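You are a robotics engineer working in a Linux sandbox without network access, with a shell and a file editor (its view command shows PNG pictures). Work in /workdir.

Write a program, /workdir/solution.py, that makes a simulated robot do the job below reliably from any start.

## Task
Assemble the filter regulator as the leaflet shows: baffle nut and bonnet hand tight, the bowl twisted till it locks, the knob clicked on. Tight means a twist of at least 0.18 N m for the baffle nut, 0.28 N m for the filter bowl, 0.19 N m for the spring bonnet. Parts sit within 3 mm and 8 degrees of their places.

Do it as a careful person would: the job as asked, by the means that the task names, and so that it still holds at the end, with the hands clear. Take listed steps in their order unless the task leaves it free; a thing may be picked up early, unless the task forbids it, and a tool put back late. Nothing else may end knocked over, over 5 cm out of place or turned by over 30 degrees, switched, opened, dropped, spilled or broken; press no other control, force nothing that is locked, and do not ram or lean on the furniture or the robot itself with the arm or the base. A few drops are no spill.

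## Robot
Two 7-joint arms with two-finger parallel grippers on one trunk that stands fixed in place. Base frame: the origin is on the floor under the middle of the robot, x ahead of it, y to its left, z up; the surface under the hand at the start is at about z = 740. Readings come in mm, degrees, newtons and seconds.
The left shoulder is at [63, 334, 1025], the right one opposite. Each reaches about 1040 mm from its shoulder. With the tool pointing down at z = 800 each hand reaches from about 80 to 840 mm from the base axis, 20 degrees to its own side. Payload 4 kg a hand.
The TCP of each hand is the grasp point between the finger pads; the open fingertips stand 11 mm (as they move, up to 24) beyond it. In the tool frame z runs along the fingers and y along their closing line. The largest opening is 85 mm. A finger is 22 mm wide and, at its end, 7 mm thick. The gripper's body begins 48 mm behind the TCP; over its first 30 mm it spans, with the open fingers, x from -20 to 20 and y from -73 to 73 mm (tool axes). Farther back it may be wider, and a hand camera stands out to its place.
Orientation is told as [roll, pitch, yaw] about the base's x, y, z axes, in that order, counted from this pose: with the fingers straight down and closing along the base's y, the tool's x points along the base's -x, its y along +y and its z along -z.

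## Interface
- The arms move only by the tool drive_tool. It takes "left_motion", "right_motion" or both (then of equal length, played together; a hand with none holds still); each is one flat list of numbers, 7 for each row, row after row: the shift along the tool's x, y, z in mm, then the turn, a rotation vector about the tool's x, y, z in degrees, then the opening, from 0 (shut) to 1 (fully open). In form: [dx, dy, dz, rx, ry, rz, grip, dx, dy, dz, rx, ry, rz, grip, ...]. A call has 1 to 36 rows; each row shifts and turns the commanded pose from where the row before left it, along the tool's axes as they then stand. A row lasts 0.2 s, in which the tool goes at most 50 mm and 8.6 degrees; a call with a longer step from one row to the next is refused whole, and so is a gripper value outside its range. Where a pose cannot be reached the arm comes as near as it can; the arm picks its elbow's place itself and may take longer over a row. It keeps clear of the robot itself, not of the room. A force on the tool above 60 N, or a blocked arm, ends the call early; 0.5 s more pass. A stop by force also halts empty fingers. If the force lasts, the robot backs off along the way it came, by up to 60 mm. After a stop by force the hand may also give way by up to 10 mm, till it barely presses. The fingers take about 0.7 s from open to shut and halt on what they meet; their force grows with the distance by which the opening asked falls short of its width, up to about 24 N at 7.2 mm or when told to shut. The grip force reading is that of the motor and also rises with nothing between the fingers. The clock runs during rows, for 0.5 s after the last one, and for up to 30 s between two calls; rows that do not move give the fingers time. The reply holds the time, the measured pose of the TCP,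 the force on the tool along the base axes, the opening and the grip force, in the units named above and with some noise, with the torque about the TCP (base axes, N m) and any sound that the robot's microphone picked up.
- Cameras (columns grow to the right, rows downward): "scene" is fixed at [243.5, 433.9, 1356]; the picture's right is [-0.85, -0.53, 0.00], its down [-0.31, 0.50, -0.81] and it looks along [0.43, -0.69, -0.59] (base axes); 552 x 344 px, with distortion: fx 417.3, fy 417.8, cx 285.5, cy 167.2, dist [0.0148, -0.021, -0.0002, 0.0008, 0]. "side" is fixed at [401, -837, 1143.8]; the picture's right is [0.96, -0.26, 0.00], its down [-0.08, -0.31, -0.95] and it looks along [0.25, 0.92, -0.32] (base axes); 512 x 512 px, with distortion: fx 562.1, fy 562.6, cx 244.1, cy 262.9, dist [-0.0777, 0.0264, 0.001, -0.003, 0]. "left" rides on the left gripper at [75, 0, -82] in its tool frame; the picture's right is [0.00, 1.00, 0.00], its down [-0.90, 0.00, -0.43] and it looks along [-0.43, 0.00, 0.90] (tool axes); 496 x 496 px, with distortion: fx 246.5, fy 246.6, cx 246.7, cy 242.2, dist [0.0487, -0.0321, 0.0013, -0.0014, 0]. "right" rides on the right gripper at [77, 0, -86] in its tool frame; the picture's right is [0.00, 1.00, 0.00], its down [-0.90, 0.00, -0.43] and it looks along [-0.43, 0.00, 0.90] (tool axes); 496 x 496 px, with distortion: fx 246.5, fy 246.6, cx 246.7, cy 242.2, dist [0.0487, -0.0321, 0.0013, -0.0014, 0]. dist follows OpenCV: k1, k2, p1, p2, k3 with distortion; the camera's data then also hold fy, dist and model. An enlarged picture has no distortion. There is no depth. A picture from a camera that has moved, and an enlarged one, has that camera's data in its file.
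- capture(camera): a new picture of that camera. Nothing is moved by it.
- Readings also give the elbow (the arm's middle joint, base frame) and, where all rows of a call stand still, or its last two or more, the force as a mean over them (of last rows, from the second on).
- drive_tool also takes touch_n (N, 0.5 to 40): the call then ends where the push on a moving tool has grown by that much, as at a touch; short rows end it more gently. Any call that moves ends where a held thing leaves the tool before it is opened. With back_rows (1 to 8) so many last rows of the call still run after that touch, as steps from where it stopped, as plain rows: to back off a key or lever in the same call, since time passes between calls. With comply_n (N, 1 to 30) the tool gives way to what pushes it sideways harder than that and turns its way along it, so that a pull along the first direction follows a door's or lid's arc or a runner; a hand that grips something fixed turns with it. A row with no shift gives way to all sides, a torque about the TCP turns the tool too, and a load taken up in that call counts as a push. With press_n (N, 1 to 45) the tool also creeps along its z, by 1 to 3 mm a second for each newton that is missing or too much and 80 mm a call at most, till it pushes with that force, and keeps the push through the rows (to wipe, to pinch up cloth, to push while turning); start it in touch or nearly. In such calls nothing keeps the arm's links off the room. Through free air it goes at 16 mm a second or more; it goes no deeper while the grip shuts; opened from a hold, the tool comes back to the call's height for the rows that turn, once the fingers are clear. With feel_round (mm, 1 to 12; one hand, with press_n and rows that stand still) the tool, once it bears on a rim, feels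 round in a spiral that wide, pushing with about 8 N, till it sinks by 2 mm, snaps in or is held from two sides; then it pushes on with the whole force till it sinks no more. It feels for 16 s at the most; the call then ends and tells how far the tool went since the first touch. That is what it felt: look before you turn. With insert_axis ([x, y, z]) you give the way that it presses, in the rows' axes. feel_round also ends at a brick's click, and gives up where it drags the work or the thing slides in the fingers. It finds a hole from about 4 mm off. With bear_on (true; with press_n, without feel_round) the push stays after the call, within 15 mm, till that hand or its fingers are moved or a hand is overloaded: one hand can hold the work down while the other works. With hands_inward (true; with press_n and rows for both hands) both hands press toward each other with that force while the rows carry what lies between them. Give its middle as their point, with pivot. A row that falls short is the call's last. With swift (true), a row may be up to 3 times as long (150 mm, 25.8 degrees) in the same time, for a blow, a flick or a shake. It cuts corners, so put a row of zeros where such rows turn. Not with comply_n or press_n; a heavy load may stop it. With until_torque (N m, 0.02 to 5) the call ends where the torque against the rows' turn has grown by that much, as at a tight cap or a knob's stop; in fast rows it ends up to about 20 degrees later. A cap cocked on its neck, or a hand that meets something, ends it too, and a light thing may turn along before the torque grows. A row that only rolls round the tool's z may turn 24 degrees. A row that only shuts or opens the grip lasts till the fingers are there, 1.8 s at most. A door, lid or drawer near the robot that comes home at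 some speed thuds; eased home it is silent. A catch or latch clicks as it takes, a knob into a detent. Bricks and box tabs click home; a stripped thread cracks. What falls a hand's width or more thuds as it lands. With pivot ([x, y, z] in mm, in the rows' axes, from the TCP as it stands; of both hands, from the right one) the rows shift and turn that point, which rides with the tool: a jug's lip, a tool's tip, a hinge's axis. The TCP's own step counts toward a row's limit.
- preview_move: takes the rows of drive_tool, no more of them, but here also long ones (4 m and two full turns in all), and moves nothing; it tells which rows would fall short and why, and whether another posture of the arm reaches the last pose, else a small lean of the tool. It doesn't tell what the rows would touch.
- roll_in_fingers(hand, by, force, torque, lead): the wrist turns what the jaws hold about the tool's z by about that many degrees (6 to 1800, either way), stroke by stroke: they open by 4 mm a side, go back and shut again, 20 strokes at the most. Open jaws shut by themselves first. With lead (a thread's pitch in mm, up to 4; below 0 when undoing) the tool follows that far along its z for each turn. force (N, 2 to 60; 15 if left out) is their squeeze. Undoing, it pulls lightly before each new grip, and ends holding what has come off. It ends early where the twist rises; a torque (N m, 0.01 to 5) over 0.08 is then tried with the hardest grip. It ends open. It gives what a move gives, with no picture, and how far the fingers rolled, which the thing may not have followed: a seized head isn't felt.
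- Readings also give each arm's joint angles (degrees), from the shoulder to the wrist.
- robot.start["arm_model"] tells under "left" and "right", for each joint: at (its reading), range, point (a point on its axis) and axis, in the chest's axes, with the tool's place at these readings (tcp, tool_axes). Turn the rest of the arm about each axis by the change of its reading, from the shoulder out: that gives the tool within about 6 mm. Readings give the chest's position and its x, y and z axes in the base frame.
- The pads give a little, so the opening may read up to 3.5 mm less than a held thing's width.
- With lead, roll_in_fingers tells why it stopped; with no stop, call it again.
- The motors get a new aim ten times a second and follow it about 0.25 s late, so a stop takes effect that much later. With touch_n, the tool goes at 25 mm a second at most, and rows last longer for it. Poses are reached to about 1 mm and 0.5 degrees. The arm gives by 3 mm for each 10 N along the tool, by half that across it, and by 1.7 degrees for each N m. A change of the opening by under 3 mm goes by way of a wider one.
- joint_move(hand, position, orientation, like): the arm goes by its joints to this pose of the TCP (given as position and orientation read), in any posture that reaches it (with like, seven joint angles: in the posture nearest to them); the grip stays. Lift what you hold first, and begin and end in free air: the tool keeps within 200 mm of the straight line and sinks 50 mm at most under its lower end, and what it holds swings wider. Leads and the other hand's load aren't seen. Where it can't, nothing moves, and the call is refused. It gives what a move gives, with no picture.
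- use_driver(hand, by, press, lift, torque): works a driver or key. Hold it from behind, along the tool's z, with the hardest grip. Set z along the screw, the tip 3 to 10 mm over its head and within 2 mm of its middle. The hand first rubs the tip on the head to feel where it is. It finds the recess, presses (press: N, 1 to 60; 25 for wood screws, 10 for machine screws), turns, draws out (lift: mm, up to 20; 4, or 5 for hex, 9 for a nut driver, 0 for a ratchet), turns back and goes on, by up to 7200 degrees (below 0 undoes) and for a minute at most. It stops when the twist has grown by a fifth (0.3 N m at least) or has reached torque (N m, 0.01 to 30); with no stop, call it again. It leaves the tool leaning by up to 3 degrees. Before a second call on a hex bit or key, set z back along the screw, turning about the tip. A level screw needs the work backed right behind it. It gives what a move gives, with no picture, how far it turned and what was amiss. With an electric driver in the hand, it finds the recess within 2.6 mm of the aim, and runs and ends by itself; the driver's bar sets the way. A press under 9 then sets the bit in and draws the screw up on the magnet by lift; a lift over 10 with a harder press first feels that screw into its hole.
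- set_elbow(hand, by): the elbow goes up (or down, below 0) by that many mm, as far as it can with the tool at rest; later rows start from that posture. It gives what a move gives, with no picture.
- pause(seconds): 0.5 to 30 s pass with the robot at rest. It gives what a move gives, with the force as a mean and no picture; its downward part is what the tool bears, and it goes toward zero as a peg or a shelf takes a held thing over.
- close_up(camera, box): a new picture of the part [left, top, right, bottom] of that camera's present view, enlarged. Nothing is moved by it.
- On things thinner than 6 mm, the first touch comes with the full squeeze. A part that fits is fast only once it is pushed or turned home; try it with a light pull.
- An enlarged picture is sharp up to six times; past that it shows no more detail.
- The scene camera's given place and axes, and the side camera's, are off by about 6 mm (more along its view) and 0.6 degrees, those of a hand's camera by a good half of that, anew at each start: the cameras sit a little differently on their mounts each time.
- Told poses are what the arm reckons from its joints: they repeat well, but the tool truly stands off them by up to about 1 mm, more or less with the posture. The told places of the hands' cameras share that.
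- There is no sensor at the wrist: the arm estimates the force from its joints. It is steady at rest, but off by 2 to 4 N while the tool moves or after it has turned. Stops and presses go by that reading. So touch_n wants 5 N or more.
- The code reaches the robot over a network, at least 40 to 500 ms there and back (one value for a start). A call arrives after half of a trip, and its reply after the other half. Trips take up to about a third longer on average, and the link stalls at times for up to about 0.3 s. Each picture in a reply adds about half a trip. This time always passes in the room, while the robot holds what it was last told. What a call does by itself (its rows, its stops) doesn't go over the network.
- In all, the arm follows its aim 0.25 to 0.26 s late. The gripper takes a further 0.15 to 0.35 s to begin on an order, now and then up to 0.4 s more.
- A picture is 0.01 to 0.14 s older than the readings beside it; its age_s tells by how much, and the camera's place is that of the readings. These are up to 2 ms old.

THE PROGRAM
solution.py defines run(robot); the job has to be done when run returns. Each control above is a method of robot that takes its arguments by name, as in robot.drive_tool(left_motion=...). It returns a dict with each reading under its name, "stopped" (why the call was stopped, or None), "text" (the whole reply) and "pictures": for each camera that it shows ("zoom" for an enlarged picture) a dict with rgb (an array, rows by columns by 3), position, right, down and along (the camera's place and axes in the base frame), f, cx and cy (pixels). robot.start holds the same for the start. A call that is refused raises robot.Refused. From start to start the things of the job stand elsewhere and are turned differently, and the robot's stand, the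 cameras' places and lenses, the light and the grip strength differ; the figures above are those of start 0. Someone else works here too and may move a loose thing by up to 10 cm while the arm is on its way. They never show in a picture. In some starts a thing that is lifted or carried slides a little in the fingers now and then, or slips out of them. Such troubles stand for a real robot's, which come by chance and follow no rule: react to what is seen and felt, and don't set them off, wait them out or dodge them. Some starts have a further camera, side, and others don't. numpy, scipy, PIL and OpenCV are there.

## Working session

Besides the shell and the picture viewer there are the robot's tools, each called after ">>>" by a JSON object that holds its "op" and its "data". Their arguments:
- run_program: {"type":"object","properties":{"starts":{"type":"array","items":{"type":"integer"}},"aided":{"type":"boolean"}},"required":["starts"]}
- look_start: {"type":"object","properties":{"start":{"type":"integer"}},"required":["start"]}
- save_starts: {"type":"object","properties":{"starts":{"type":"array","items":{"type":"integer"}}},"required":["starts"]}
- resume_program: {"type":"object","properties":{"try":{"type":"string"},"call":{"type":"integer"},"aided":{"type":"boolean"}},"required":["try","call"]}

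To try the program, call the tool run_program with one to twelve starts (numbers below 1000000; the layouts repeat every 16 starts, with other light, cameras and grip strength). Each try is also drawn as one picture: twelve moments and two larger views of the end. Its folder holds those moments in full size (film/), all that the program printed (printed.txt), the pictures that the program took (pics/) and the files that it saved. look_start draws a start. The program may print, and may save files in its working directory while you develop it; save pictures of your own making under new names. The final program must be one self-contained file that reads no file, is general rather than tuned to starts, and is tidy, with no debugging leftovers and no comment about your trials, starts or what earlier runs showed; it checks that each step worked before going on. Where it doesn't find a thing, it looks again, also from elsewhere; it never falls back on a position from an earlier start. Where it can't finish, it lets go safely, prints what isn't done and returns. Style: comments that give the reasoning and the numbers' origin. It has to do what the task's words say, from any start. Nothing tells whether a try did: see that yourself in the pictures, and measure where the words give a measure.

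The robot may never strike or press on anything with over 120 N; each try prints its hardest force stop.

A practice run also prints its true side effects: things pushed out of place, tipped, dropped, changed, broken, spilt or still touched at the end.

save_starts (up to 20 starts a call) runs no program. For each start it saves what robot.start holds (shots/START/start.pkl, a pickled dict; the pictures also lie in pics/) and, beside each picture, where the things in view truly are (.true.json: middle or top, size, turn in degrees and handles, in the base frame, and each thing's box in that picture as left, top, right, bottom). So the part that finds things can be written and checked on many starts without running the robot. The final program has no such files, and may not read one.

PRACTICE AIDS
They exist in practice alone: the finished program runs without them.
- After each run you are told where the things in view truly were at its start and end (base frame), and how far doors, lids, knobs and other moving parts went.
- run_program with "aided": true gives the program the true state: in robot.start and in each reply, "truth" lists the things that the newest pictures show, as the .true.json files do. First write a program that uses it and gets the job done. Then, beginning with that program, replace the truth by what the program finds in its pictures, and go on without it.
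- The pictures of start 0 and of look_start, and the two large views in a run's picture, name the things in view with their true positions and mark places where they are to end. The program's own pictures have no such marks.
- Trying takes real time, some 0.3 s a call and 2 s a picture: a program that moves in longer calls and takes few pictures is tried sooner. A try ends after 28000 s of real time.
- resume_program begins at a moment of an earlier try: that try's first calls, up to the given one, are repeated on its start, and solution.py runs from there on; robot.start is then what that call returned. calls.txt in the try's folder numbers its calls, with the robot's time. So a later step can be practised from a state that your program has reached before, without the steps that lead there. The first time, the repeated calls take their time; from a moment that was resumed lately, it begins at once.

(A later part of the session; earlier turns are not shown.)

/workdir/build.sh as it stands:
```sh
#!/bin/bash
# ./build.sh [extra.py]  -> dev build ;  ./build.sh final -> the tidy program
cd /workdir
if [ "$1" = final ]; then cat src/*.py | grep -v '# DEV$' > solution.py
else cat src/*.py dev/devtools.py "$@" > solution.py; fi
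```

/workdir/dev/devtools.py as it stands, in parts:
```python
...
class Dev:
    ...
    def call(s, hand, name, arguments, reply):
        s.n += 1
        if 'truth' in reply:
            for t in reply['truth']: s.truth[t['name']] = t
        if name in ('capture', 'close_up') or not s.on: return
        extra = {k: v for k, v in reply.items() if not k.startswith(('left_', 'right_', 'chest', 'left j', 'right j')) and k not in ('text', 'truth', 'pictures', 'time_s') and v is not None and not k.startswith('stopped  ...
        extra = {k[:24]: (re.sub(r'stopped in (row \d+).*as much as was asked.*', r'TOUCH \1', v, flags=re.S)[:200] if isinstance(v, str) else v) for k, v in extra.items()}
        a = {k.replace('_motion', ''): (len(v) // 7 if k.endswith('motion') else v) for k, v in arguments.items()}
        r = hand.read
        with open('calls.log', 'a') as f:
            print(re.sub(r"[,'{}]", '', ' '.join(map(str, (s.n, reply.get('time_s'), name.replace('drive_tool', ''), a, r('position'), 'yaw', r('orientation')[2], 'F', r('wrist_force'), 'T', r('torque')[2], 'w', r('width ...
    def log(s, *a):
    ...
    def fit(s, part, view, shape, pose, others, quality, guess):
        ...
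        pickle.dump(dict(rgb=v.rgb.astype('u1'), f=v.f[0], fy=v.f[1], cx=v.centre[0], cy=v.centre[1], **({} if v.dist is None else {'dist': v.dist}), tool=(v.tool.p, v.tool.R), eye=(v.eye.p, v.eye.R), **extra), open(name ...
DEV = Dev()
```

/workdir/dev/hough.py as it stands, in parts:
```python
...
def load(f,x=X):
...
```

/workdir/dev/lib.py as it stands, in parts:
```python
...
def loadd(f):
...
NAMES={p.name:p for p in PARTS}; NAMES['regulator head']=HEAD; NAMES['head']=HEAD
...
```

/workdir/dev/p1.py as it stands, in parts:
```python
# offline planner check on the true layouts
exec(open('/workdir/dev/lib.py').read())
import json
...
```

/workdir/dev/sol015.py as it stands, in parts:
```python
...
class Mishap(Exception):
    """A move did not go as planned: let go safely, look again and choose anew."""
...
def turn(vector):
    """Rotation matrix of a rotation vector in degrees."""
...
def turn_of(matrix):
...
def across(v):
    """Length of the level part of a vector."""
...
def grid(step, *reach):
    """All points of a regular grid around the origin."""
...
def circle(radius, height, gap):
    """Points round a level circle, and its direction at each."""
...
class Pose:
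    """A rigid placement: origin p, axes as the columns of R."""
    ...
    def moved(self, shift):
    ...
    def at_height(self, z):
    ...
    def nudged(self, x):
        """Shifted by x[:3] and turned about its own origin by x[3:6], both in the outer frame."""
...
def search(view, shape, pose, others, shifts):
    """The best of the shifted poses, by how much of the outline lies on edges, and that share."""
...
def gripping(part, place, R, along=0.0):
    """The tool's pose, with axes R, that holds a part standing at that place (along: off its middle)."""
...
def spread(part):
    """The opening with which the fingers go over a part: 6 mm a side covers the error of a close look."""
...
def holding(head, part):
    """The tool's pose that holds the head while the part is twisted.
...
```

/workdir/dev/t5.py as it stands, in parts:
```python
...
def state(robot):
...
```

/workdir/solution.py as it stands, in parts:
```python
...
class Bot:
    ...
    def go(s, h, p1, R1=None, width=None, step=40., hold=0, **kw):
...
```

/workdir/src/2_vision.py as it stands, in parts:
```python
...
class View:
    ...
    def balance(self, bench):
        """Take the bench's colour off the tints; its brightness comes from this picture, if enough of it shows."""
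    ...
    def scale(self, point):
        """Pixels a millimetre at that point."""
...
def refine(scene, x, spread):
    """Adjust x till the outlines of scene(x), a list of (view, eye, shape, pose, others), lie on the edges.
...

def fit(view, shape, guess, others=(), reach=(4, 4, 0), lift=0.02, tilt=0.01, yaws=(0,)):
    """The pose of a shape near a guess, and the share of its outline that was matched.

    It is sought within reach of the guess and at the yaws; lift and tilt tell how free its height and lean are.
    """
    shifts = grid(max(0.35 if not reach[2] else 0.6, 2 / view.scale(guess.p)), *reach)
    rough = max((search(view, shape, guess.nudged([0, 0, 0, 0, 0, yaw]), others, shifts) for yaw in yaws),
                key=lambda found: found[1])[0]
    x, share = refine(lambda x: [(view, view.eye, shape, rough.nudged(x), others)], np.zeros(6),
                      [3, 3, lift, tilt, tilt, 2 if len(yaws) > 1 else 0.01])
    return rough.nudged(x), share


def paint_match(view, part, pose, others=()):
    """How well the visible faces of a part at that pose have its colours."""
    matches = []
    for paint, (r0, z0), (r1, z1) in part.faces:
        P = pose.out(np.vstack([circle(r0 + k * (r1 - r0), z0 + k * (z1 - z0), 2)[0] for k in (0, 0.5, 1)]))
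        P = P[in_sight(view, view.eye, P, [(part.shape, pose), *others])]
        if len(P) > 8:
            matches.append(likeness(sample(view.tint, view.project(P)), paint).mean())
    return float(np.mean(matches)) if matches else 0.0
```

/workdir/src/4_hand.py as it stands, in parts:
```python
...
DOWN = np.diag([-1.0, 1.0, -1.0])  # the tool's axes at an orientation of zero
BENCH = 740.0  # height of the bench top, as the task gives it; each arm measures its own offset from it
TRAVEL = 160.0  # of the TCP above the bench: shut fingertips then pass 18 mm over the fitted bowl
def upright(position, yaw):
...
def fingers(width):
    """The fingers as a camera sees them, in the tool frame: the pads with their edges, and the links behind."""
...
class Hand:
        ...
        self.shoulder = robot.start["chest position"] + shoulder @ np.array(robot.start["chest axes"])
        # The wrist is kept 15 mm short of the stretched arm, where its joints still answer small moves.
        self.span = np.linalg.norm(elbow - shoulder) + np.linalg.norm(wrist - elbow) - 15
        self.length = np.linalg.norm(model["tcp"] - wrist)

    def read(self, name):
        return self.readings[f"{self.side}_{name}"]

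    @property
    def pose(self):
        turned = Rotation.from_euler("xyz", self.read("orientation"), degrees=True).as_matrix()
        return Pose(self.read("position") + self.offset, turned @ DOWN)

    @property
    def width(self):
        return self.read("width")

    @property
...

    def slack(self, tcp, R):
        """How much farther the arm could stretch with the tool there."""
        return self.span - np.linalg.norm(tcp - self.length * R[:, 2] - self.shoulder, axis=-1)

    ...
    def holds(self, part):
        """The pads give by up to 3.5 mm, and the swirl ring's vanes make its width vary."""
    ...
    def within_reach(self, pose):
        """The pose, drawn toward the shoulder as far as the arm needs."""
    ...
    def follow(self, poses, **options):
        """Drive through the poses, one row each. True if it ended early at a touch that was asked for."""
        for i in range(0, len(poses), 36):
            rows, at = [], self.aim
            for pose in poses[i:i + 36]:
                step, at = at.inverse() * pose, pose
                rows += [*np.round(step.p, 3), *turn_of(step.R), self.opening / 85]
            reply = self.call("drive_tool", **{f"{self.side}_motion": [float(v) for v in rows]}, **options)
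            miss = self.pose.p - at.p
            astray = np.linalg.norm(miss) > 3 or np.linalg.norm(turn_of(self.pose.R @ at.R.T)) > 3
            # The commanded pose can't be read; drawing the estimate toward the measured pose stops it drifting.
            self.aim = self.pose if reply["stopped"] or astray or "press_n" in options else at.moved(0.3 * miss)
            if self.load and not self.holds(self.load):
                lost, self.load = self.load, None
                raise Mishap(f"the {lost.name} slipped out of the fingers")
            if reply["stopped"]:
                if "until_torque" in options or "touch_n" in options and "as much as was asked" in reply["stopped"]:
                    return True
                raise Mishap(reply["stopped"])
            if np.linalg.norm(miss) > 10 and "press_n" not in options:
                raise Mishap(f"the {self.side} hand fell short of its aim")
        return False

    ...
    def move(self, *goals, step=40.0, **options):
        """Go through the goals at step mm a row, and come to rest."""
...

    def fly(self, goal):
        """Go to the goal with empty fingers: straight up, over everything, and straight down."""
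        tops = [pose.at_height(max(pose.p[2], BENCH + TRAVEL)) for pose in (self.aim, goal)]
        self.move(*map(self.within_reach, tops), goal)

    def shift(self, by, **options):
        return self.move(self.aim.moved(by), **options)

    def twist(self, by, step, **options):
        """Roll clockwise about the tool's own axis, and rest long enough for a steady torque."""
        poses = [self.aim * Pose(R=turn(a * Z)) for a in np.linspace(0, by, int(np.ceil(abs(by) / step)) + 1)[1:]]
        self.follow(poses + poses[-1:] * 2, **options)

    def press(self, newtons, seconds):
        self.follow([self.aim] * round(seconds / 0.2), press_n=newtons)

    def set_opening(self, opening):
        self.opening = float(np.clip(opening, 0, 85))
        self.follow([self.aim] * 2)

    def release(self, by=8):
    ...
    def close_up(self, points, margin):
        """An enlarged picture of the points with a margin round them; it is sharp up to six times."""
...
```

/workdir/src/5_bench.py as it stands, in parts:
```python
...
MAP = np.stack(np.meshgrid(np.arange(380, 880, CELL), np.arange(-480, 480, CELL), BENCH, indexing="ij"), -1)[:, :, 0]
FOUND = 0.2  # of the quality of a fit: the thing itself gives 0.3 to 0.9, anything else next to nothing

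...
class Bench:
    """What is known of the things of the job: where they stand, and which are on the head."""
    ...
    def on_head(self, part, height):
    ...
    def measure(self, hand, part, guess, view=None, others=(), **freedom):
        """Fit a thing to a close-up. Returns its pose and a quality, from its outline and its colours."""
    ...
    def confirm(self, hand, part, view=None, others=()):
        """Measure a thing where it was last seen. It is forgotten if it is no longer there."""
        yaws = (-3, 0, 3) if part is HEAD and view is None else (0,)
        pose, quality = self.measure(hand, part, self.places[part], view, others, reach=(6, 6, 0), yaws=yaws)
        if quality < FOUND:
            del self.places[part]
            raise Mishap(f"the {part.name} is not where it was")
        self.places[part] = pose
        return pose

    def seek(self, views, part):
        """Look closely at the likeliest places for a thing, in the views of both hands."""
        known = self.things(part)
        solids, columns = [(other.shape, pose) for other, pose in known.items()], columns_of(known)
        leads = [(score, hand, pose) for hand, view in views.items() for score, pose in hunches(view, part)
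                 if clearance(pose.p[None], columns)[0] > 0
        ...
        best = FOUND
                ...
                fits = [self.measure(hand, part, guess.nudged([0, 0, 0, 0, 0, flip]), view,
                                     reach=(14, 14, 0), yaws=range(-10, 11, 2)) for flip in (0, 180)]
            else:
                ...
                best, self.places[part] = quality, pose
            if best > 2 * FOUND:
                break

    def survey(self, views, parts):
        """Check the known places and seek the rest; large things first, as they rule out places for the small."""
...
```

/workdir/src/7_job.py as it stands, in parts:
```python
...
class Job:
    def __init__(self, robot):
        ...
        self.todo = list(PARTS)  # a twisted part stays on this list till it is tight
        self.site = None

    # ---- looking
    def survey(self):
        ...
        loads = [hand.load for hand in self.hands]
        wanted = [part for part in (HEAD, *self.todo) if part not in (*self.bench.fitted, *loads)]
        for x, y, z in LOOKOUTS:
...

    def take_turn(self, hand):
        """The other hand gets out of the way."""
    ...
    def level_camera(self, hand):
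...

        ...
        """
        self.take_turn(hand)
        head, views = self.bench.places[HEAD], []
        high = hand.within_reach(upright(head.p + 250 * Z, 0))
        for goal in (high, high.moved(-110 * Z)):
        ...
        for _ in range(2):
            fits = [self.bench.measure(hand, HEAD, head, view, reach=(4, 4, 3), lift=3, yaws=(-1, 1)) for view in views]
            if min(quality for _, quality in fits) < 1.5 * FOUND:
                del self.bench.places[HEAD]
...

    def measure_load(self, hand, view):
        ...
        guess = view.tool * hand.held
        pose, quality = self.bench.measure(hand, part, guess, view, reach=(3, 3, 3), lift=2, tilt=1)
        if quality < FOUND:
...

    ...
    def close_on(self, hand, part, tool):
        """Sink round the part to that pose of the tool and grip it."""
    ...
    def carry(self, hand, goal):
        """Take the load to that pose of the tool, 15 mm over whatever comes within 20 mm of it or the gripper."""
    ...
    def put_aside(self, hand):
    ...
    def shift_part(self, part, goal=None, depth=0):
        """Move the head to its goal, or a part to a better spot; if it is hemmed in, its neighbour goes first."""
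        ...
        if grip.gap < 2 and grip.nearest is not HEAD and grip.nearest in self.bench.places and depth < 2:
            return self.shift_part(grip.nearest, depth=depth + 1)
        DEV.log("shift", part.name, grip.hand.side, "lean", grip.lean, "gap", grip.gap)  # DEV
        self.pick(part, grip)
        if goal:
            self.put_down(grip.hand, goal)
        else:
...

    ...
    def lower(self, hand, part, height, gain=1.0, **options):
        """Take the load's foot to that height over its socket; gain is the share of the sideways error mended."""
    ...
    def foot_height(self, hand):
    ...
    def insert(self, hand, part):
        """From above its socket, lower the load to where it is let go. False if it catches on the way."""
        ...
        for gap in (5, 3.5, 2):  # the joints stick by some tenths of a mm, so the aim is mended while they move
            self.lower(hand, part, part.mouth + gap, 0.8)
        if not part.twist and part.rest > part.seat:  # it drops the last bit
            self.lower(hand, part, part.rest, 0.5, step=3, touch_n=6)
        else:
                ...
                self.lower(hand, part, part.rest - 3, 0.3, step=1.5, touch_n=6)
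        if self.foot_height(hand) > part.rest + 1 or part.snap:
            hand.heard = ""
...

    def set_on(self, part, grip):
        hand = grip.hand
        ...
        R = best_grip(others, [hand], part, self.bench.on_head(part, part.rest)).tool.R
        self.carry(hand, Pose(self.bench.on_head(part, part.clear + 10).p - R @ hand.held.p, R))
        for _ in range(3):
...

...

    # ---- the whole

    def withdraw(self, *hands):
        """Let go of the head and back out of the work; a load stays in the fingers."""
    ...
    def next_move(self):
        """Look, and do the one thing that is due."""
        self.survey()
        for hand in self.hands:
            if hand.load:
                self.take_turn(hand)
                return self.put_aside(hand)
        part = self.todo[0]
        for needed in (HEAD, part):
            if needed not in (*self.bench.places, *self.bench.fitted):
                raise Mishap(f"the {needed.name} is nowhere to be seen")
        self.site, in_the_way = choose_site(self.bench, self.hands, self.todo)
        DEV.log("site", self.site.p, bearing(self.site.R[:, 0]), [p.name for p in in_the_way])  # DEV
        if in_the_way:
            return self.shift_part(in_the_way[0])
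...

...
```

```bash
cd /workdir; grep -h -o ' g [0-9]*' runs/014_*/calls.log 2>/dev/null | sort | uniq -c | sort -k3 -n | tail -12; for d in runs/0*_start*; do g=$(grep -h -o ' g [0-9]*' $d/calls.log 2>/dev/null | awk '{if($2>m)m=$2}END{print m}'); echo -n "$d:$g "; done; echo; python3 - <<'E'
import re,collections
for d in ('015_start0','015_start3'):
    Q=collections.defaultdict(list)
    for l in open(f'/workdir/runs/{d}/calls.log'):
        if 'MISHAP' in l: break
        m=re.search(r'# fit \d+ (.*?) \[(.*?)\].* q ([\d.]+)',l)
        if m:
            z=float(m[2].split(',')[2]); Q[m[1]].append(m[3][1:]+('^' if z>5 else ''))
    for k,v in Q.items(): print(d[-1],k,' '.join(v))
E
```

```text
     32  g 0
runs/002_start0: runs/003_start0: runs/004_start0: runs/005_start2: runs/006_start1: runs/006_start5: runs/007_start2:32 runs/008_start2:32 runs/009_start2: runs/010_start2:32 runs/011_start2:32 runs/012_start2:32 runs/013_start2:32 runs/014_start0: runs/014_start1: runs/014_start10: runs/014_start12: runs/014_start3: runs/014_start5: runs/014_start7: runs/014_start8: runs/015_start0: runs/015_start3: runs/016_start0: runs/017_start0: runs/018_start0: 
0 head .69 .35 .66 .57 .8 .54 .79 .56 .52 .8 .74 .8 .72 .71 .78 .79 .72 .68 .74 .79 .71 .71 .77 .69 .67 .7 .79 .77 .83 .75 .68 .68 .6 .68 .68 .61 .57 .59 .55 .67 .62 .72 .66 .51 .65 .62 .62 .9 .71 .5 .49 .75 .65 .62 .6
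0 swirl ring .77 .83 .82 .81 .79^ .75^
0 filter element .92 .51 .74 .73 .83 .84 .67^ .64^ .51^
0 baffle nut .66 .57 .58 .58 .59 .57 .68^ .66^ .64^ .58^
0 filter bowl .33 .02 .04 .01 .03 .47 .42 .43 .33 .45 .44 .5 .53^ .59^ .49^ .44^ .46^
0 diaphragm .95 .95 .93 .88 .89 .89 .84 .9 .85 .89 .84 .65^ .63^
0 range spring .55 .45 .58 .49 .49 .53 .54 .52 .52 .56 .53 .67 .39^ .54^
0 spring bonnet .5 .5 .52 .54 .55 .53 .52 .56 .55 .53 .54 .53 .58 .58^ .53^ .48^ .48^ .51^
0 setting knob .75 .77 .75 .76 .76 .79 .76 .76 .76 .78 .78 .76 .75 .77 .92 .7^
0 valve poppet .41 .38 .4 .44 .41 .37 .41 .39 .36 .63 .41^ .42^ .37^ .7^
3 head .36 .73 .68 .77 .56 .69 .57 .74 .81 .56 .79 .81 .67 .74 .78 .79 .75 .76 .7 .69 .69 .65 .68 .67 .62 .62 .73 .69 .89 .73 .66 .71 .65 .64 .67 .53 .47 .46 .65 .68 .58 .49 .62 .62 .47 .61 .6 .58 .88 .75 .6 .5 .78 .7 .61 .67
3 swirl ring .8 .81 .78 .74^ .76^
3 filter element .65 .83 .83 .72 .65^ .65^ .67^
3 baffle nut .58 .64 .62 .64 .79 .55 .69 .5^ .61^ .65^ .53^
3 filter bowl .52 .52 .56 .55 .59 .59 .58 .54 .57^ .49^ .45^ .47^ .48^
3 diaphragm .77 .78 .75 .75 .74 .72 .75 .76 .77 .73 .78 .82 .8 .56^ .63^
3 range spring .65 .67 .63 .63 .65 .66 .6 .63 .64 .63 .66 .63 .53 .62 .51 .31^ .52^
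3 spring bonnet .75 .7 .75 .74 .69 .78 .75 .75 .74 .76 .72 .71 .74 .72 .58 .58^ .54^ .45^ .51^ .51^
3 setting knob .75 .75 .76 .75 .78 .74 .76 .74 .75 .73 .76 .77 .79 .75 .76 .78 .84 .68^
3 valve poppet .47 .48 .47 .48 .49 .47 .49 .47 .52 .66 .39^ .39^ .66^
```

```bash
cd /workdir; python3 - <<'E'
import re
def sub(f, a, b):
    s=open(f).read(); assert s.count(a)==1, (f, a, s.count(a)); open(f,'w').write(s.replace(a,b))
def between(f, a, b, new):
    s=open(f).read(); i=s.index(a); j=s.index(b,i) if b else len(s); open(f,'w').write(s[:i]+new+s[j:])

f='src/2_vision.py'
between(f, 'def fit(view', 'def paint_match', '''def fit(view, shape, guess, others=(), reach=(4, 4, 0), side=3, lift=0.02, tilt=0.01, yaws=(0,)):
    """The pose of a shape near a guess, and the share of its outline that was matched.

    It is sought within reach of the guess and at the yaws; side, lift and tilt tell how free it is after that.
    """
    shifts = grid(max(0.35 if not reach[2] else 0.6, 2 / view.scale(guess.p)), *reach)
    leads = [search(view, shape, guess.nudged([0, 0, 0, 0, 0, yaw]), others, shifts) for yaw in yaws]
    fits = []
    for rough, _ in sorted(leads, key=lambda lead: -lead[1])[:3]:
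        x, share = refine(lambda x: [(view, view.eye, shape, rough.nudged(x), others)], np.zeros(6),
                          [side, side, lift, tilt, tilt, 2 if len(yaws) > 1 else 0.01])
        fits.append((rough.nudged(x), share))
    return max(fits, key=lambda found: found[1])


''')

f='src/4_hand.py'
between(f, '            miss = self.pose.p - at.p', '            if self.load and not', '''            miss = np.r_[self.pose.p - at.p, turn_of(self.pose.R @ at.R.T)]
            astray = np.linalg.norm(miss[:3]) > 6 or np.linalg.norm(miss[3:]) > 4
            # The commanded pose can't be read. After a stop it is where the tool stands, and after a longer way
            # (which is through free air) the estimate is drawn toward the measured pose, so that it can't drift.
            travelled = np.linalg.norm(at.p - self.aim.p) > 15
            self.aim = self.pose if reply["stopped"] or astray else at.nudged(0.3 * miss * travelled)
''')
sub(f, '''            if np.linalg.norm(miss) > 10 and "press_n" not in options:''', '''            if astray:''')
between(f, '    def fly(self', '    def shift(', '''    def fly(self, goal):
        """Go to the goal with empty fingers: straight up, over everything, and straight down, feeling the way."""
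        tops = [self.within_reach(pose.at_height(max(pose.p[2], BENCH + TRAVEL))) for pose in (self.aim, goal)]
        if goal.p[2] > BENCH + TRAVEL - 1:
            self.move(*tops, goal)
        elif self.move(*tops) or self.move(goal, step=5, touch_n=14):
            raise Mishap(f"the {self.side} hand met something on its way down")

''')
between(f, '    def twist(self', '    def set_opening', '''    def twist(self, by, step, **options):
        """Roll clockwise about the tool's own axis. Returns the torque, which grows as something resists."""
        poses = [self.aim * Pose(R=turn(a * Z)) for a in np.linspace(0, by, int(np.ceil(abs(by) / step)) + 1)[1:]]
        self.follow(poses + poses[-1:], **options)
        return self.read("torque")[2]

''')
between(f, '    @property\n    def torque', '    def slack', '')

f='src/5_bench.py'
sub(f, 'FOUND = 0.2  #', 'FOUND = 0.25  #')
sub(f, 'yaws = (-3, 0, 3) if', 'yaws = np.arange(-3, 3.1, 0.75) if')
sub(f, 'yaws=range(-10, 11, 2)', 'yaws=range(-10, 11)')
sub(f, 'if best > 2 * FOUND:', 'if best > 1.6 * FOUND:')

f='src/7_job.py'
sub(f, '''        self.site = None
''', '''        self.site = None  # where the head is to stand
        self.offered = None  # a part that was taken over the head, but has not been seen in its socket yet
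''')
sub(f, 'not in (*self.bench.fitted, *loads)]', 'not in (*self.bench.fitted, *loads, self.offered)]')
sub(f, '''            fits = [self.bench.measure(hand, HEAD, head, view, reach=(4, 4, 3), lift=3, yaws=(-1, 1)) for view in views]
            if min(quality for _, quality in fits) < 1.5 * FOUND:''', '''            fits = [self.bench.measure(hand, HEAD, head, view, reach=(4, 4, 3), lift=3, yaws=(-1.5, -0.7, 0, 0.7, 1.5))
                    for view in views]
            if min(quality for _, quality in fits) < 1.6 * FOUND:''')
between(f, '        pose, quality = self.bench.measure(hand, part, guess, view, reach=(3, 3, 3)', '        if quality < FOUND:', '''        pose, quality = self.bench.measure(hand, part, guess, view, reach=(3, 3, 0), lift=0.5, tilt=1)
        # One picture tells little along the line of sight, so another height has to fit clearly better.
        slid = self.bench.measure(hand, part, guess.moved(-2 * Z), view, reach=(4, 4, 6), lift=2, tilt=2)
        if slid[1] > 1.3 * quality:
            pose, quality = slid
''')
sub(f, '''            return self.shift_part(grip.nearest, depth=depth + 1)
''', '''            return self.shift_part(grip.nearest, depth=depth + 1)
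        if grip.gap < -1:
            raise Mishap(f"the fingers have no room round the {part.name}")
''')
between(f, '        if self.foot_height(hand) > part.rest + 1 or part.snap:', '    def set_on', '''        if self.foot_height(hand) > part.rest + 1 or part.snap and not hand.heard:  # a firmer push takes it home
            self.lower(hand, part, part.rest - 8 * bool(part.snap), 0, step=1, touch_n=part.snap or 6)
        DEV.log("foot at", self.foot_height(hand), hand.heard)  # DEV
        return self.foot_height(hand) < part.rest + 2

''')
sub(f, '''            self.lower(hand, part, part.mouth + gap, 0.8)
''', '''            self.lower(hand, part, part.mouth + gap, 0.8)
        hand.heard = ""
''')
between(f, '        self.carry(hand, Pose(self.bench.on_head(part, part.clear', '    # ---- the whole', '''        self.offered = part
        self.carry(hand, Pose(self.bench.on_head(part, part.clear + 10).p - R @ hand.held.p, R))
        for _ in range(3):
            if self.insert(hand, part):
                break
            self.lower(hand, part, max(self.foot_height(hand), part.mouth) + 7, 0, step=5)
        else:
            raise Mishap(f"the {part.name} does not go on")
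        hand.release(min(8, 0.7 * part.grip))  # the poppet's fingers have little room in the boss
        hand.shift((part.height - part.tip + 15) * Z, step=10)
        hand.set_opening(spread(part) + 10)
        self.accept(hand, part)

    def inspect(self, hand, part):
        """Look at a part in its socket. Returns its pose, after checking that it is down as far as it should be."""
        self.bench.fitted.pop(part, None)
        low, high = part.seat, part.rest if part.twist else part.seat
        guess = self.bench.on_head(part, high)
        view = hand.close_up(np.vstack([guess.out(part.skin), guess.at_height(BENCH + TOP).out(circle(28, 0, 6)[0])]), 6)
        self.bench.confirm(hand, HEAD, view, [(part.shape, guess)])
        # The socket fixes its place, so here one picture does tell the height.
        pose, quality = self.bench.measure(hand, part, self.bench.on_head(part, high), view,
                                           reach=(0.6, 0.6, 8), side=0.3, lift=2)
        if quality < FOUND or not low - 3 < pose.p[2] - BENCH < high + 3:
            raise Mishap(f"the {part.name} is not seated")
        self.bench.fitted[part] = np.clip(pose.p[2] - BENCH, low, high)
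        return self.bench.on_head(part, self.bench.fitted[part])

    def accept(self, hand, part):
        self.inspect(hand, part)
        self.offered = None
        if not part.twist:
            self.todo.remove(part)

    def look_into_socket(self, part):
        """After a mishap over the head, the part may be in its place all the same."""
        self.offered = None
        over = self.bench.on_head(part, max(part.rest + part.height + 45, 125)).p
        hand = max(self.hands, key=lambda hand: hand.slack(over, DOWN))
        self.take_turn(hand)
        hand.fly(upright(over, 0))
        self.accept(hand, part)

    def hold_head(self, hand, part):
        self.take_turn(hand)
        hand.opening = 80.0
        hand.fly(holding(self.bench.places[HEAD], part) * Pose(-70 * Z))
        hold = holding(self.bench.confirm(hand, HEAD), part)
        hand.move(hold * Pose(-60 * Z))
        if hand.move(hold, step=5, touch_n=10):
            raise Mishap("the holding hand met something")
        hand.set_opening(0)
        if not hand.holds(HEAD):
            raise Mishap("the holding hand missed the head")

    def run_down(self, hand, part, lowest):
        """Spin the part down its thread till it resists; with the part home, the tool is at the lowest height."""
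        by = 360 * ((hand.aim.p[2] - lowest) / part.pitch + 1)
        for _ in range(int(np.ceil(by / 1080))):  # three turns are well within the strokes of one call
            reply = hand.call("roll_in_fingers", hand=hand.side, by=round(np.clip(by, 90, 1080)), force=20,
                              lead=float(part.pitch), torque=round(1.4 * part.twist, 2))
            hand.aim, hand.opening, by = hand.pose, hand.width, by - 1080
            if reply["stopped"]:
                break
        hand.move(hand.aim.at_height(max(hand.aim.p[2], lowest)))

    def wind(self, hand, part):
        """Turn on with the hardest grip till the part has resisted with its twist three times; returns that twist.

        The torque reading drifts with the wrist's roll, by up to 0.007 N m a degree, so the same way is first
        gone with open fingers. It also scatters by 0.06, which is added to the twist that is asked.
        """
        hand.twist(6, 6)  # the joint's friction then leans the same way in all readings
        idle = np.polyfit(np.arange(0, 49, 6), [hand.twist(6, 6) for _ in range(9)], 1)
        hand.twist(-54, 18)
        hand.twist(6, 6)
        hand.set_opening(0)
        if not hand.holds(part):
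            raise Mishap(f"the fingers closed on {hand.width:.0f} mm, not on the {part.name}")
        turned, step, twists = 0, 3, []
        while turned < 48 and len(twists) < 3:
            turned += step
            twist = hand.twist(step, 3) - np.polyval(idle, turned)
            DEV.log("twist", twist)  # DEV
            enough = twist > part.twist + 0.06
            twists, step = twists + [twist] * int(enough), 1 if enough else 3  # no more strain than it needs
        hand.release()
        return np.median(twists) if len(twists) == 3 else None

    def tighten(self, part):
        head = self.bench.places[HEAD]
        worker, holder = self.hands if part.socket * head.R[1, 0] > 0 else self.hands[::-1]
        self.hold_head(holder, part)
        # Clockwise lowers the yaw, so the worker starts high in its range and has 200 degrees to go.
        yaw = 200 if worker.sign > 0 else 0
        worker.opening = spread(part) + 10
        worker.fly(upright(self.bench.on_head(part, part.rest + part.height + 30).p, yaw))
        self.offered = part
        place = self.inspect(worker, part)
        self.offered = None
        # The nut is thin and the element below it narrower, so the fingers take it farther up their pads.
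        tool = gripping(part, place.moved(-4 * Z * (part is NUT)), worker.aim.R)
        lowest = tool.p[2] - (self.bench.fitted[part] - part.seat)
        worker.opening = spread(part)
        self.close_on(worker, part, tool)
        worker.shift(-2.5 * Z)  # the arm's give turns this into a push of 5 N, for the thread or the lugs to catch
        worker.twist(180 if part.pitch else 105, 8)  # the lock takes a quarter turn
        worker.release()
        worker.move(worker.aim.at_height(max(tool.p[2] - part.pitch / 2, lowest)))
        for _ in range(4):
            if part.pitch:
                worker.move(upright(worker.aim.p, yaw - 90))
                self.run_down(worker, part, lowest)
            worker.move(upright(worker.aim.p, yaw - 90))
            twist = self.wind(worker, part)
            if twist:
                break
        else:
            raise Mishap(f"the {part.name} does not get tight")
        worker.shift((part.height - part.tip + 20) * Z, step=10)
        self.offered = part
        stands = self.inspect(worker, part).p[2] - BENCH - part.seat
        self.offered = None
        if stands > 3:
            raise Mishap(f"the {part.name} is stuck {stands:.0f} mm above its seat")
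        self.bench.fitted[part] = part.seat
        self.todo.remove(part)
        print(f"The {part.name} is tight: {twist:.2f} N m measured, {part.twist} asked.")
        self.withdraw(worker, holder)

''')
sub(f, '''        part = self.todo[0]
        for needed in (HEAD, part):
            if needed not in (*self.bench.places, *self.bench.fitted):
                raise Mishap(f"the {needed.name} is nowhere to be seen")
''', '''        part = self.todo[0]
        for needed in (HEAD, part):
            if needed not in (*self.bench.places, *self.bench.fitted, self.offered):
                raise Mishap(f"the {needed.name} is nowhere to be seen")
        if part is self.offered:
            return self.look_into_socket(part)
''')
sub(f, '''                self.take_turn(hand)
                return self.put_aside(hand)
''', '''                self.offered = None
                self.take_turn(hand)
                return self.put_aside(hand)
''')
sub(f, '''        self.survey()
        for hand in self.hands:
            if hand.load:''', '''        DEV.state(self)  # DEV
        self.survey()
        for hand in self.hands:
            if hand.load:''')

f='dev/devtools.py'
sub(f, "'w', r('width'), extra", "'w', r('width'), *(['g', round(r('grip_force'))] if r('grip_force') > 5 else []), extra")
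sub(f, "DEV = Dev()", '''    def state(s, job):
        import copy
        j = copy.copy(job); j.hands = [copy.copy(h) for h in job.hands]
        for h in j.hands: h.robot = None; h.readings = None
        enc = lambda o: ('part', o.name) if isinstance(o, Part) else ('pose', o.p, o.R) if isinstance(o, Pose) else ('dict', [(enc(k), enc(v)) for k, v in o.items()]) if isinstance(o, dict) else ('list', [enc(v) for v in o]) if isinstance(o, list) else (type(o).__name__, enc(o.__dict__)) if isinstance(o, (Hand, Bench, Job)) else ('raw', o)
        pickle.dump(enc(j), open(f's{s.n:04d}.pkl', 'wb')); s.log('STATE', s.n)
    def restore(s, robot, path):
        def dec(t):
            k = t[0]
            if k == 'part': return {p.name: p for p in [HEAD] + PARTS}[t[1]]
            if k == 'pose': return Pose(t[1], t[2])
            if k == 'dict': return {dec(a): dec(b) for a, b in t[1]}
            if k == 'list': return [dec(v) for v in t[1]]
            if k == 'raw': return t[1]
            o = object.__new__({'Hand': Hand, 'Bench': Bench, 'Job': Job}[k]); o.__dict__.update(dec(t[1])); return o
        job = dec(pickle.load(open(path, 'rb'))); readings = dict(robot.start)
        for h in job.hands: h.robot = robot; h.readings = readings
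        s.n = int(path[-8:-4]); return job
DEV = Dev()''')
E
./build.sh; python3 -c "import ast;ast.parse(open('solution.py').read())"; python3 -m pyflakes solution.py 2>/dev/null | head
cat > dev/i1.py <<'E'
exec(open('/workdir/dev/lib.py').read())
# offline check of the height fit on the seated pictures of run 015
import re
for d in ('015_start0','015_start3'):
    L=open(f'/workdir/runs/{d}/calls.log').read().split('MISHAP')[0].split('\n')
    bench=pickle.load(open(sorted(glob.glob(f'/workdir/runs/{d}/v*.pkl'))[0],'rb'))['bench']
    prev=None
    for l in L:
        m=re.search(r'# fit (\d+) (.*?) \[(.*?)\]',l)
        if not m: prev=None; continue
        if prev and prev[1]=='head' and m[2]!='head' and float(m[3].split(',')[2])>5:
            part=NAMES[m[2]]; v=loadd(f'/workdir/runs/{d}/f{int(m[1]):03d}.pkl'); v.balance(bench)
            head=Pose(*pickle.load(open(f'/workdir/runs/{d}/f{prev[0]:03d}.pkl','rb'))['pose'])
            B=Bench(); B.places[HEAD]=head; B.fitted={p:p.seat for p in PARTS[:PARTS.index(part)]}
            class H:
                def in_view(s,but): return [(fingers(spread(part)+10),v.tool)]
            t=time.time()
            pose,q=B.measure(H(),part,B.on_head(part,part.rest if part.twist else part.seat),v,reach=(.6,.6,8),side=.3,lift=2)
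            print('      assumed',float(m[3].split(',')[2]),round(time.time()-t,2))
        prev=(int(m[1]),m[2])
E
python3 dev/i1.py | paste - - | cut -c1-170
```

```text
   # fit 1 swirl ring [664.7, 69.4, 35.7] d [-0.1, -0.1, -0.2] q 0.76	      assumed 35.9 0.07
   # fit 2 filter element [664.5, 69.4, 45.6] d [-0.3, 0.2, 1.2] q 0.82	      assumed 44.4 0.07
   # fit 3 baffle nut [665.0, 69.1, 82.2] d [0.3, -0.0, 0.3] q 0.64	      assumed 81.9 0.06
   # fit 4 baffle nut [663.5, 69.4, 82.5] d [-0.3, -0.1, 0.5] q 0.61	      assumed 81.9 0.07
   # fit 5 baffle nut [663.8, 69.4, 75.4] d [-1.0, -0.0, -6.5] q 0.62	      assumed 76.6 0.07
   # fit 6 filter bowl [665.8, 68.2, 36.7] d [0.9, -0.0, -0.2] q 0.48	      assumed 36.9 0.15
   # fit 7 filter bowl [664.1, 68.9, 39.8] d [0.1, 0.0, 2.9] q 0.33	      assumed 36.9 0.15
   # fit 8 filter bowl [665.4, 67.6, 35.3] d [1.0, -0.2, -1.6] q 0.51	      assumed 35.9 0.15
   # fit 9 valve poppet [651.2, -11.3, 15.0] d [0.6, 0.6, -3.0] q 0.0	      assumed 18.0 0.04
   # fit 10 diaphragm [651.0, -11.1, 36.2] d [0.6, 0.7, 0.1] q 0.59	      assumed 36.1 0.12
   # fit 11 range spring [649.8, -11.3, 41.0] d [-0.5, 0.3, 1.2] q 0.58	      assumed 39.8 0.08
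   # fit 12 spring bonnet [650.9, -11.5, 41.3] d [-0.1, 0.1, 0.3] q 0.49	      assumed 41.1 0.2
   # fit 13 spring bonnet [650.8, -11.3, 41.3] d [-0.7, 0.2, 0.3] q 0.5	      assumed 41.1 0.2
   # fit 14 spring bonnet [650.5, -10.3, 36.5] d [-0.6, 0.2, -4.5] q 0.56	      assumed 36.1 0.2
   # fit 15 swirl ring [659.4, 32.2, 35.9] d [-0.1, 0.1, -0.0] q 0.77	      assumed 36.0 0.07
   # fit 16 filter element [658.4, 32.4, 45.3] d [-1.2, -0.0, 0.9] q 0.8	      assumed 44.4 0.07
   # fit 17 baffle nut [658.5, 32.3, 82.3] d [0.0, -0.1, 0.4] q 0.62	      assumed 81.9 0.07
   # fit 18 baffle nut [659.5, 31.3, 82.0] d [-0.5, -0.1, 0.1] q 0.66	      assumed 81.9 0.06
   # fit 19 baffle nut [659.9, 31.1, 75.8] d [-0.5, -0.0, -6.0] q 0.65	      assumed 76.6 0.07
   # fit 20 filter bowl [657.7, 32.9, 38.8] d [0.2, -0.0, 1.9] q 0.4	      assumed 36.9 0.16
   # fit 21 filter bowl [657.8, 32.0, 38.3] d [-0.4, -0.2, 1.5] q 0.37	      assumed 36.9 0.15
   # fit 22 filter bowl [656.4, 32.4, 36.4] d [0.1, 0.5, -0.4] q 0.5	      assumed 35.9 0.16
   # fit 23 valve poppet [655.6, -47.7, 19.7] d [-0.8, -0.5, 1.9] q 0.74	      assumed 17.9 0.05
   # fit 24 diaphragm [656.2, -46.6, 36.6] d [-0.1, 0.3, 0.7] q 0.63	      assumed 35.9 0.12
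   # fit 25 range spring [655.0, -46.9, 41.5] d [-1.1, 0.1, 1.8] q 0.6	      assumed 39.7 0.08
   # fit 26 spring bonnet [656.7, -47.3, 41.7] d [-0.3, 0.1, 0.7] q 0.54	      assumed 41.0 0.2
   # fit 27 spring bonnet [656.7, -47.3, 41.5] d [-0.8, 0.0, 0.5] q 0.58	      assumed 41.1 0.2
   # fit 28 spring bonnet [657.4, -47.3, 36.5] d [-0.8, -0.0, -4.5] q 0.56	      assumed 36.1 0.21
```

```bash
cd /workdir; cat > dev/ed.py <<'E'
def sub(f, a, b):
    f='/workdir/src/'+f if '/' not in f else f
    s=open(f).read(); assert s.count(a)==1, (f, a, s.count(a)); open(f,'w').write(s.replace(a,b))
def between(f, a, b, new):
    f='/workdir/src/'+f if '/' not in f else f
    s=open(f).read(); assert s.count(a)==1, (f, a, s.count(a)); i=s.index(a); j=s.index(b,i) if b else len(s); open(f,'w').write(s[:i]+new+s[j:])
E
python3 - <<'E'
exec(open('/workdir/dev/ed.py').read())
f='7_job.py'
between(f, '        # The socket fixes its place, so here', '    def accept', '''        fits = [self.bench.measure(hand, part, self.bench.on_head(part, z), view, reach=(3, 3, 0)) for z in {low, high}]
        pose, quality = max(fits, key=lambda found: found[1])
        # The picture puts it on a line of sight; where that line passes the socket's axis tells its height.
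        sight, off = pose.out(0.7 * part.height * Z) - view.eye.p, pose.p - self.bench.on_head(part, 0).p
        off -= sight * (off[:2] @ sight[:2]) / (sight[:2] @ sight[:2])
        DEV.log("inspect", off)  # DEV
        if quality < FOUND or across(off) > 2.5 or not low - 4 < off[2] < high + 4:  # its play alone makes 2 mm
            raise Mishap(f"the {part.name} is not seated")
        self.bench.fitted[part] = np.clip(off[2], low, high)
        return self.bench.on_head(part, self.bench.fitted[part])

''')
sub(f,'''        self.bench.fitted.pop(part, None)
''','''        self.bench.fitted.pop(part, None)
        self.offered = part
''')
sub(f,'''        self.bench.fitted[part] = np.clip(off[2], low, high)
''','''        self.bench.fitted[part], self.offered = np.clip(off[2], low, high), None
''')
sub(f,'''        self.inspect(hand, part)
        self.offered = None
''','''        self.inspect(hand, part)
''')
sub(f,'''        self.offered = part
        place = self.inspect(worker, part)
        self.offered = None
''','''        place = self.inspect(worker, part)
''')
sub(f,'''        self.offered = part
        stands = self.inspect(worker, part).p[2] - BENCH - part.seat
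        self.offered = None
        if stands > 3:''','''        stands = self.inspect(worker, part).p[2] - BENCH - part.seat
        if stands > 3.5:''')
between(f,'        """After a mishap over the head','    def hold_head','''        """After a mishap over the head, the part may be in its place all the same; if not, it is sought anew."""
        over = self.bench.on_head(part, max(part.rest + part.height + 45, 125)).p
        hand = max(self.hands, key=lambda hand: hand.slack(over, DOWN))
        self.take_turn(hand)
        hand.fly(upright(over, 0))
        try:
            self.accept(hand, part)
        finally:
            self.offered = None

''')
E
./build.sh; python3 -c "import ast;ast.parse(open('solution.py').read())"
```

```text
(no output)
```

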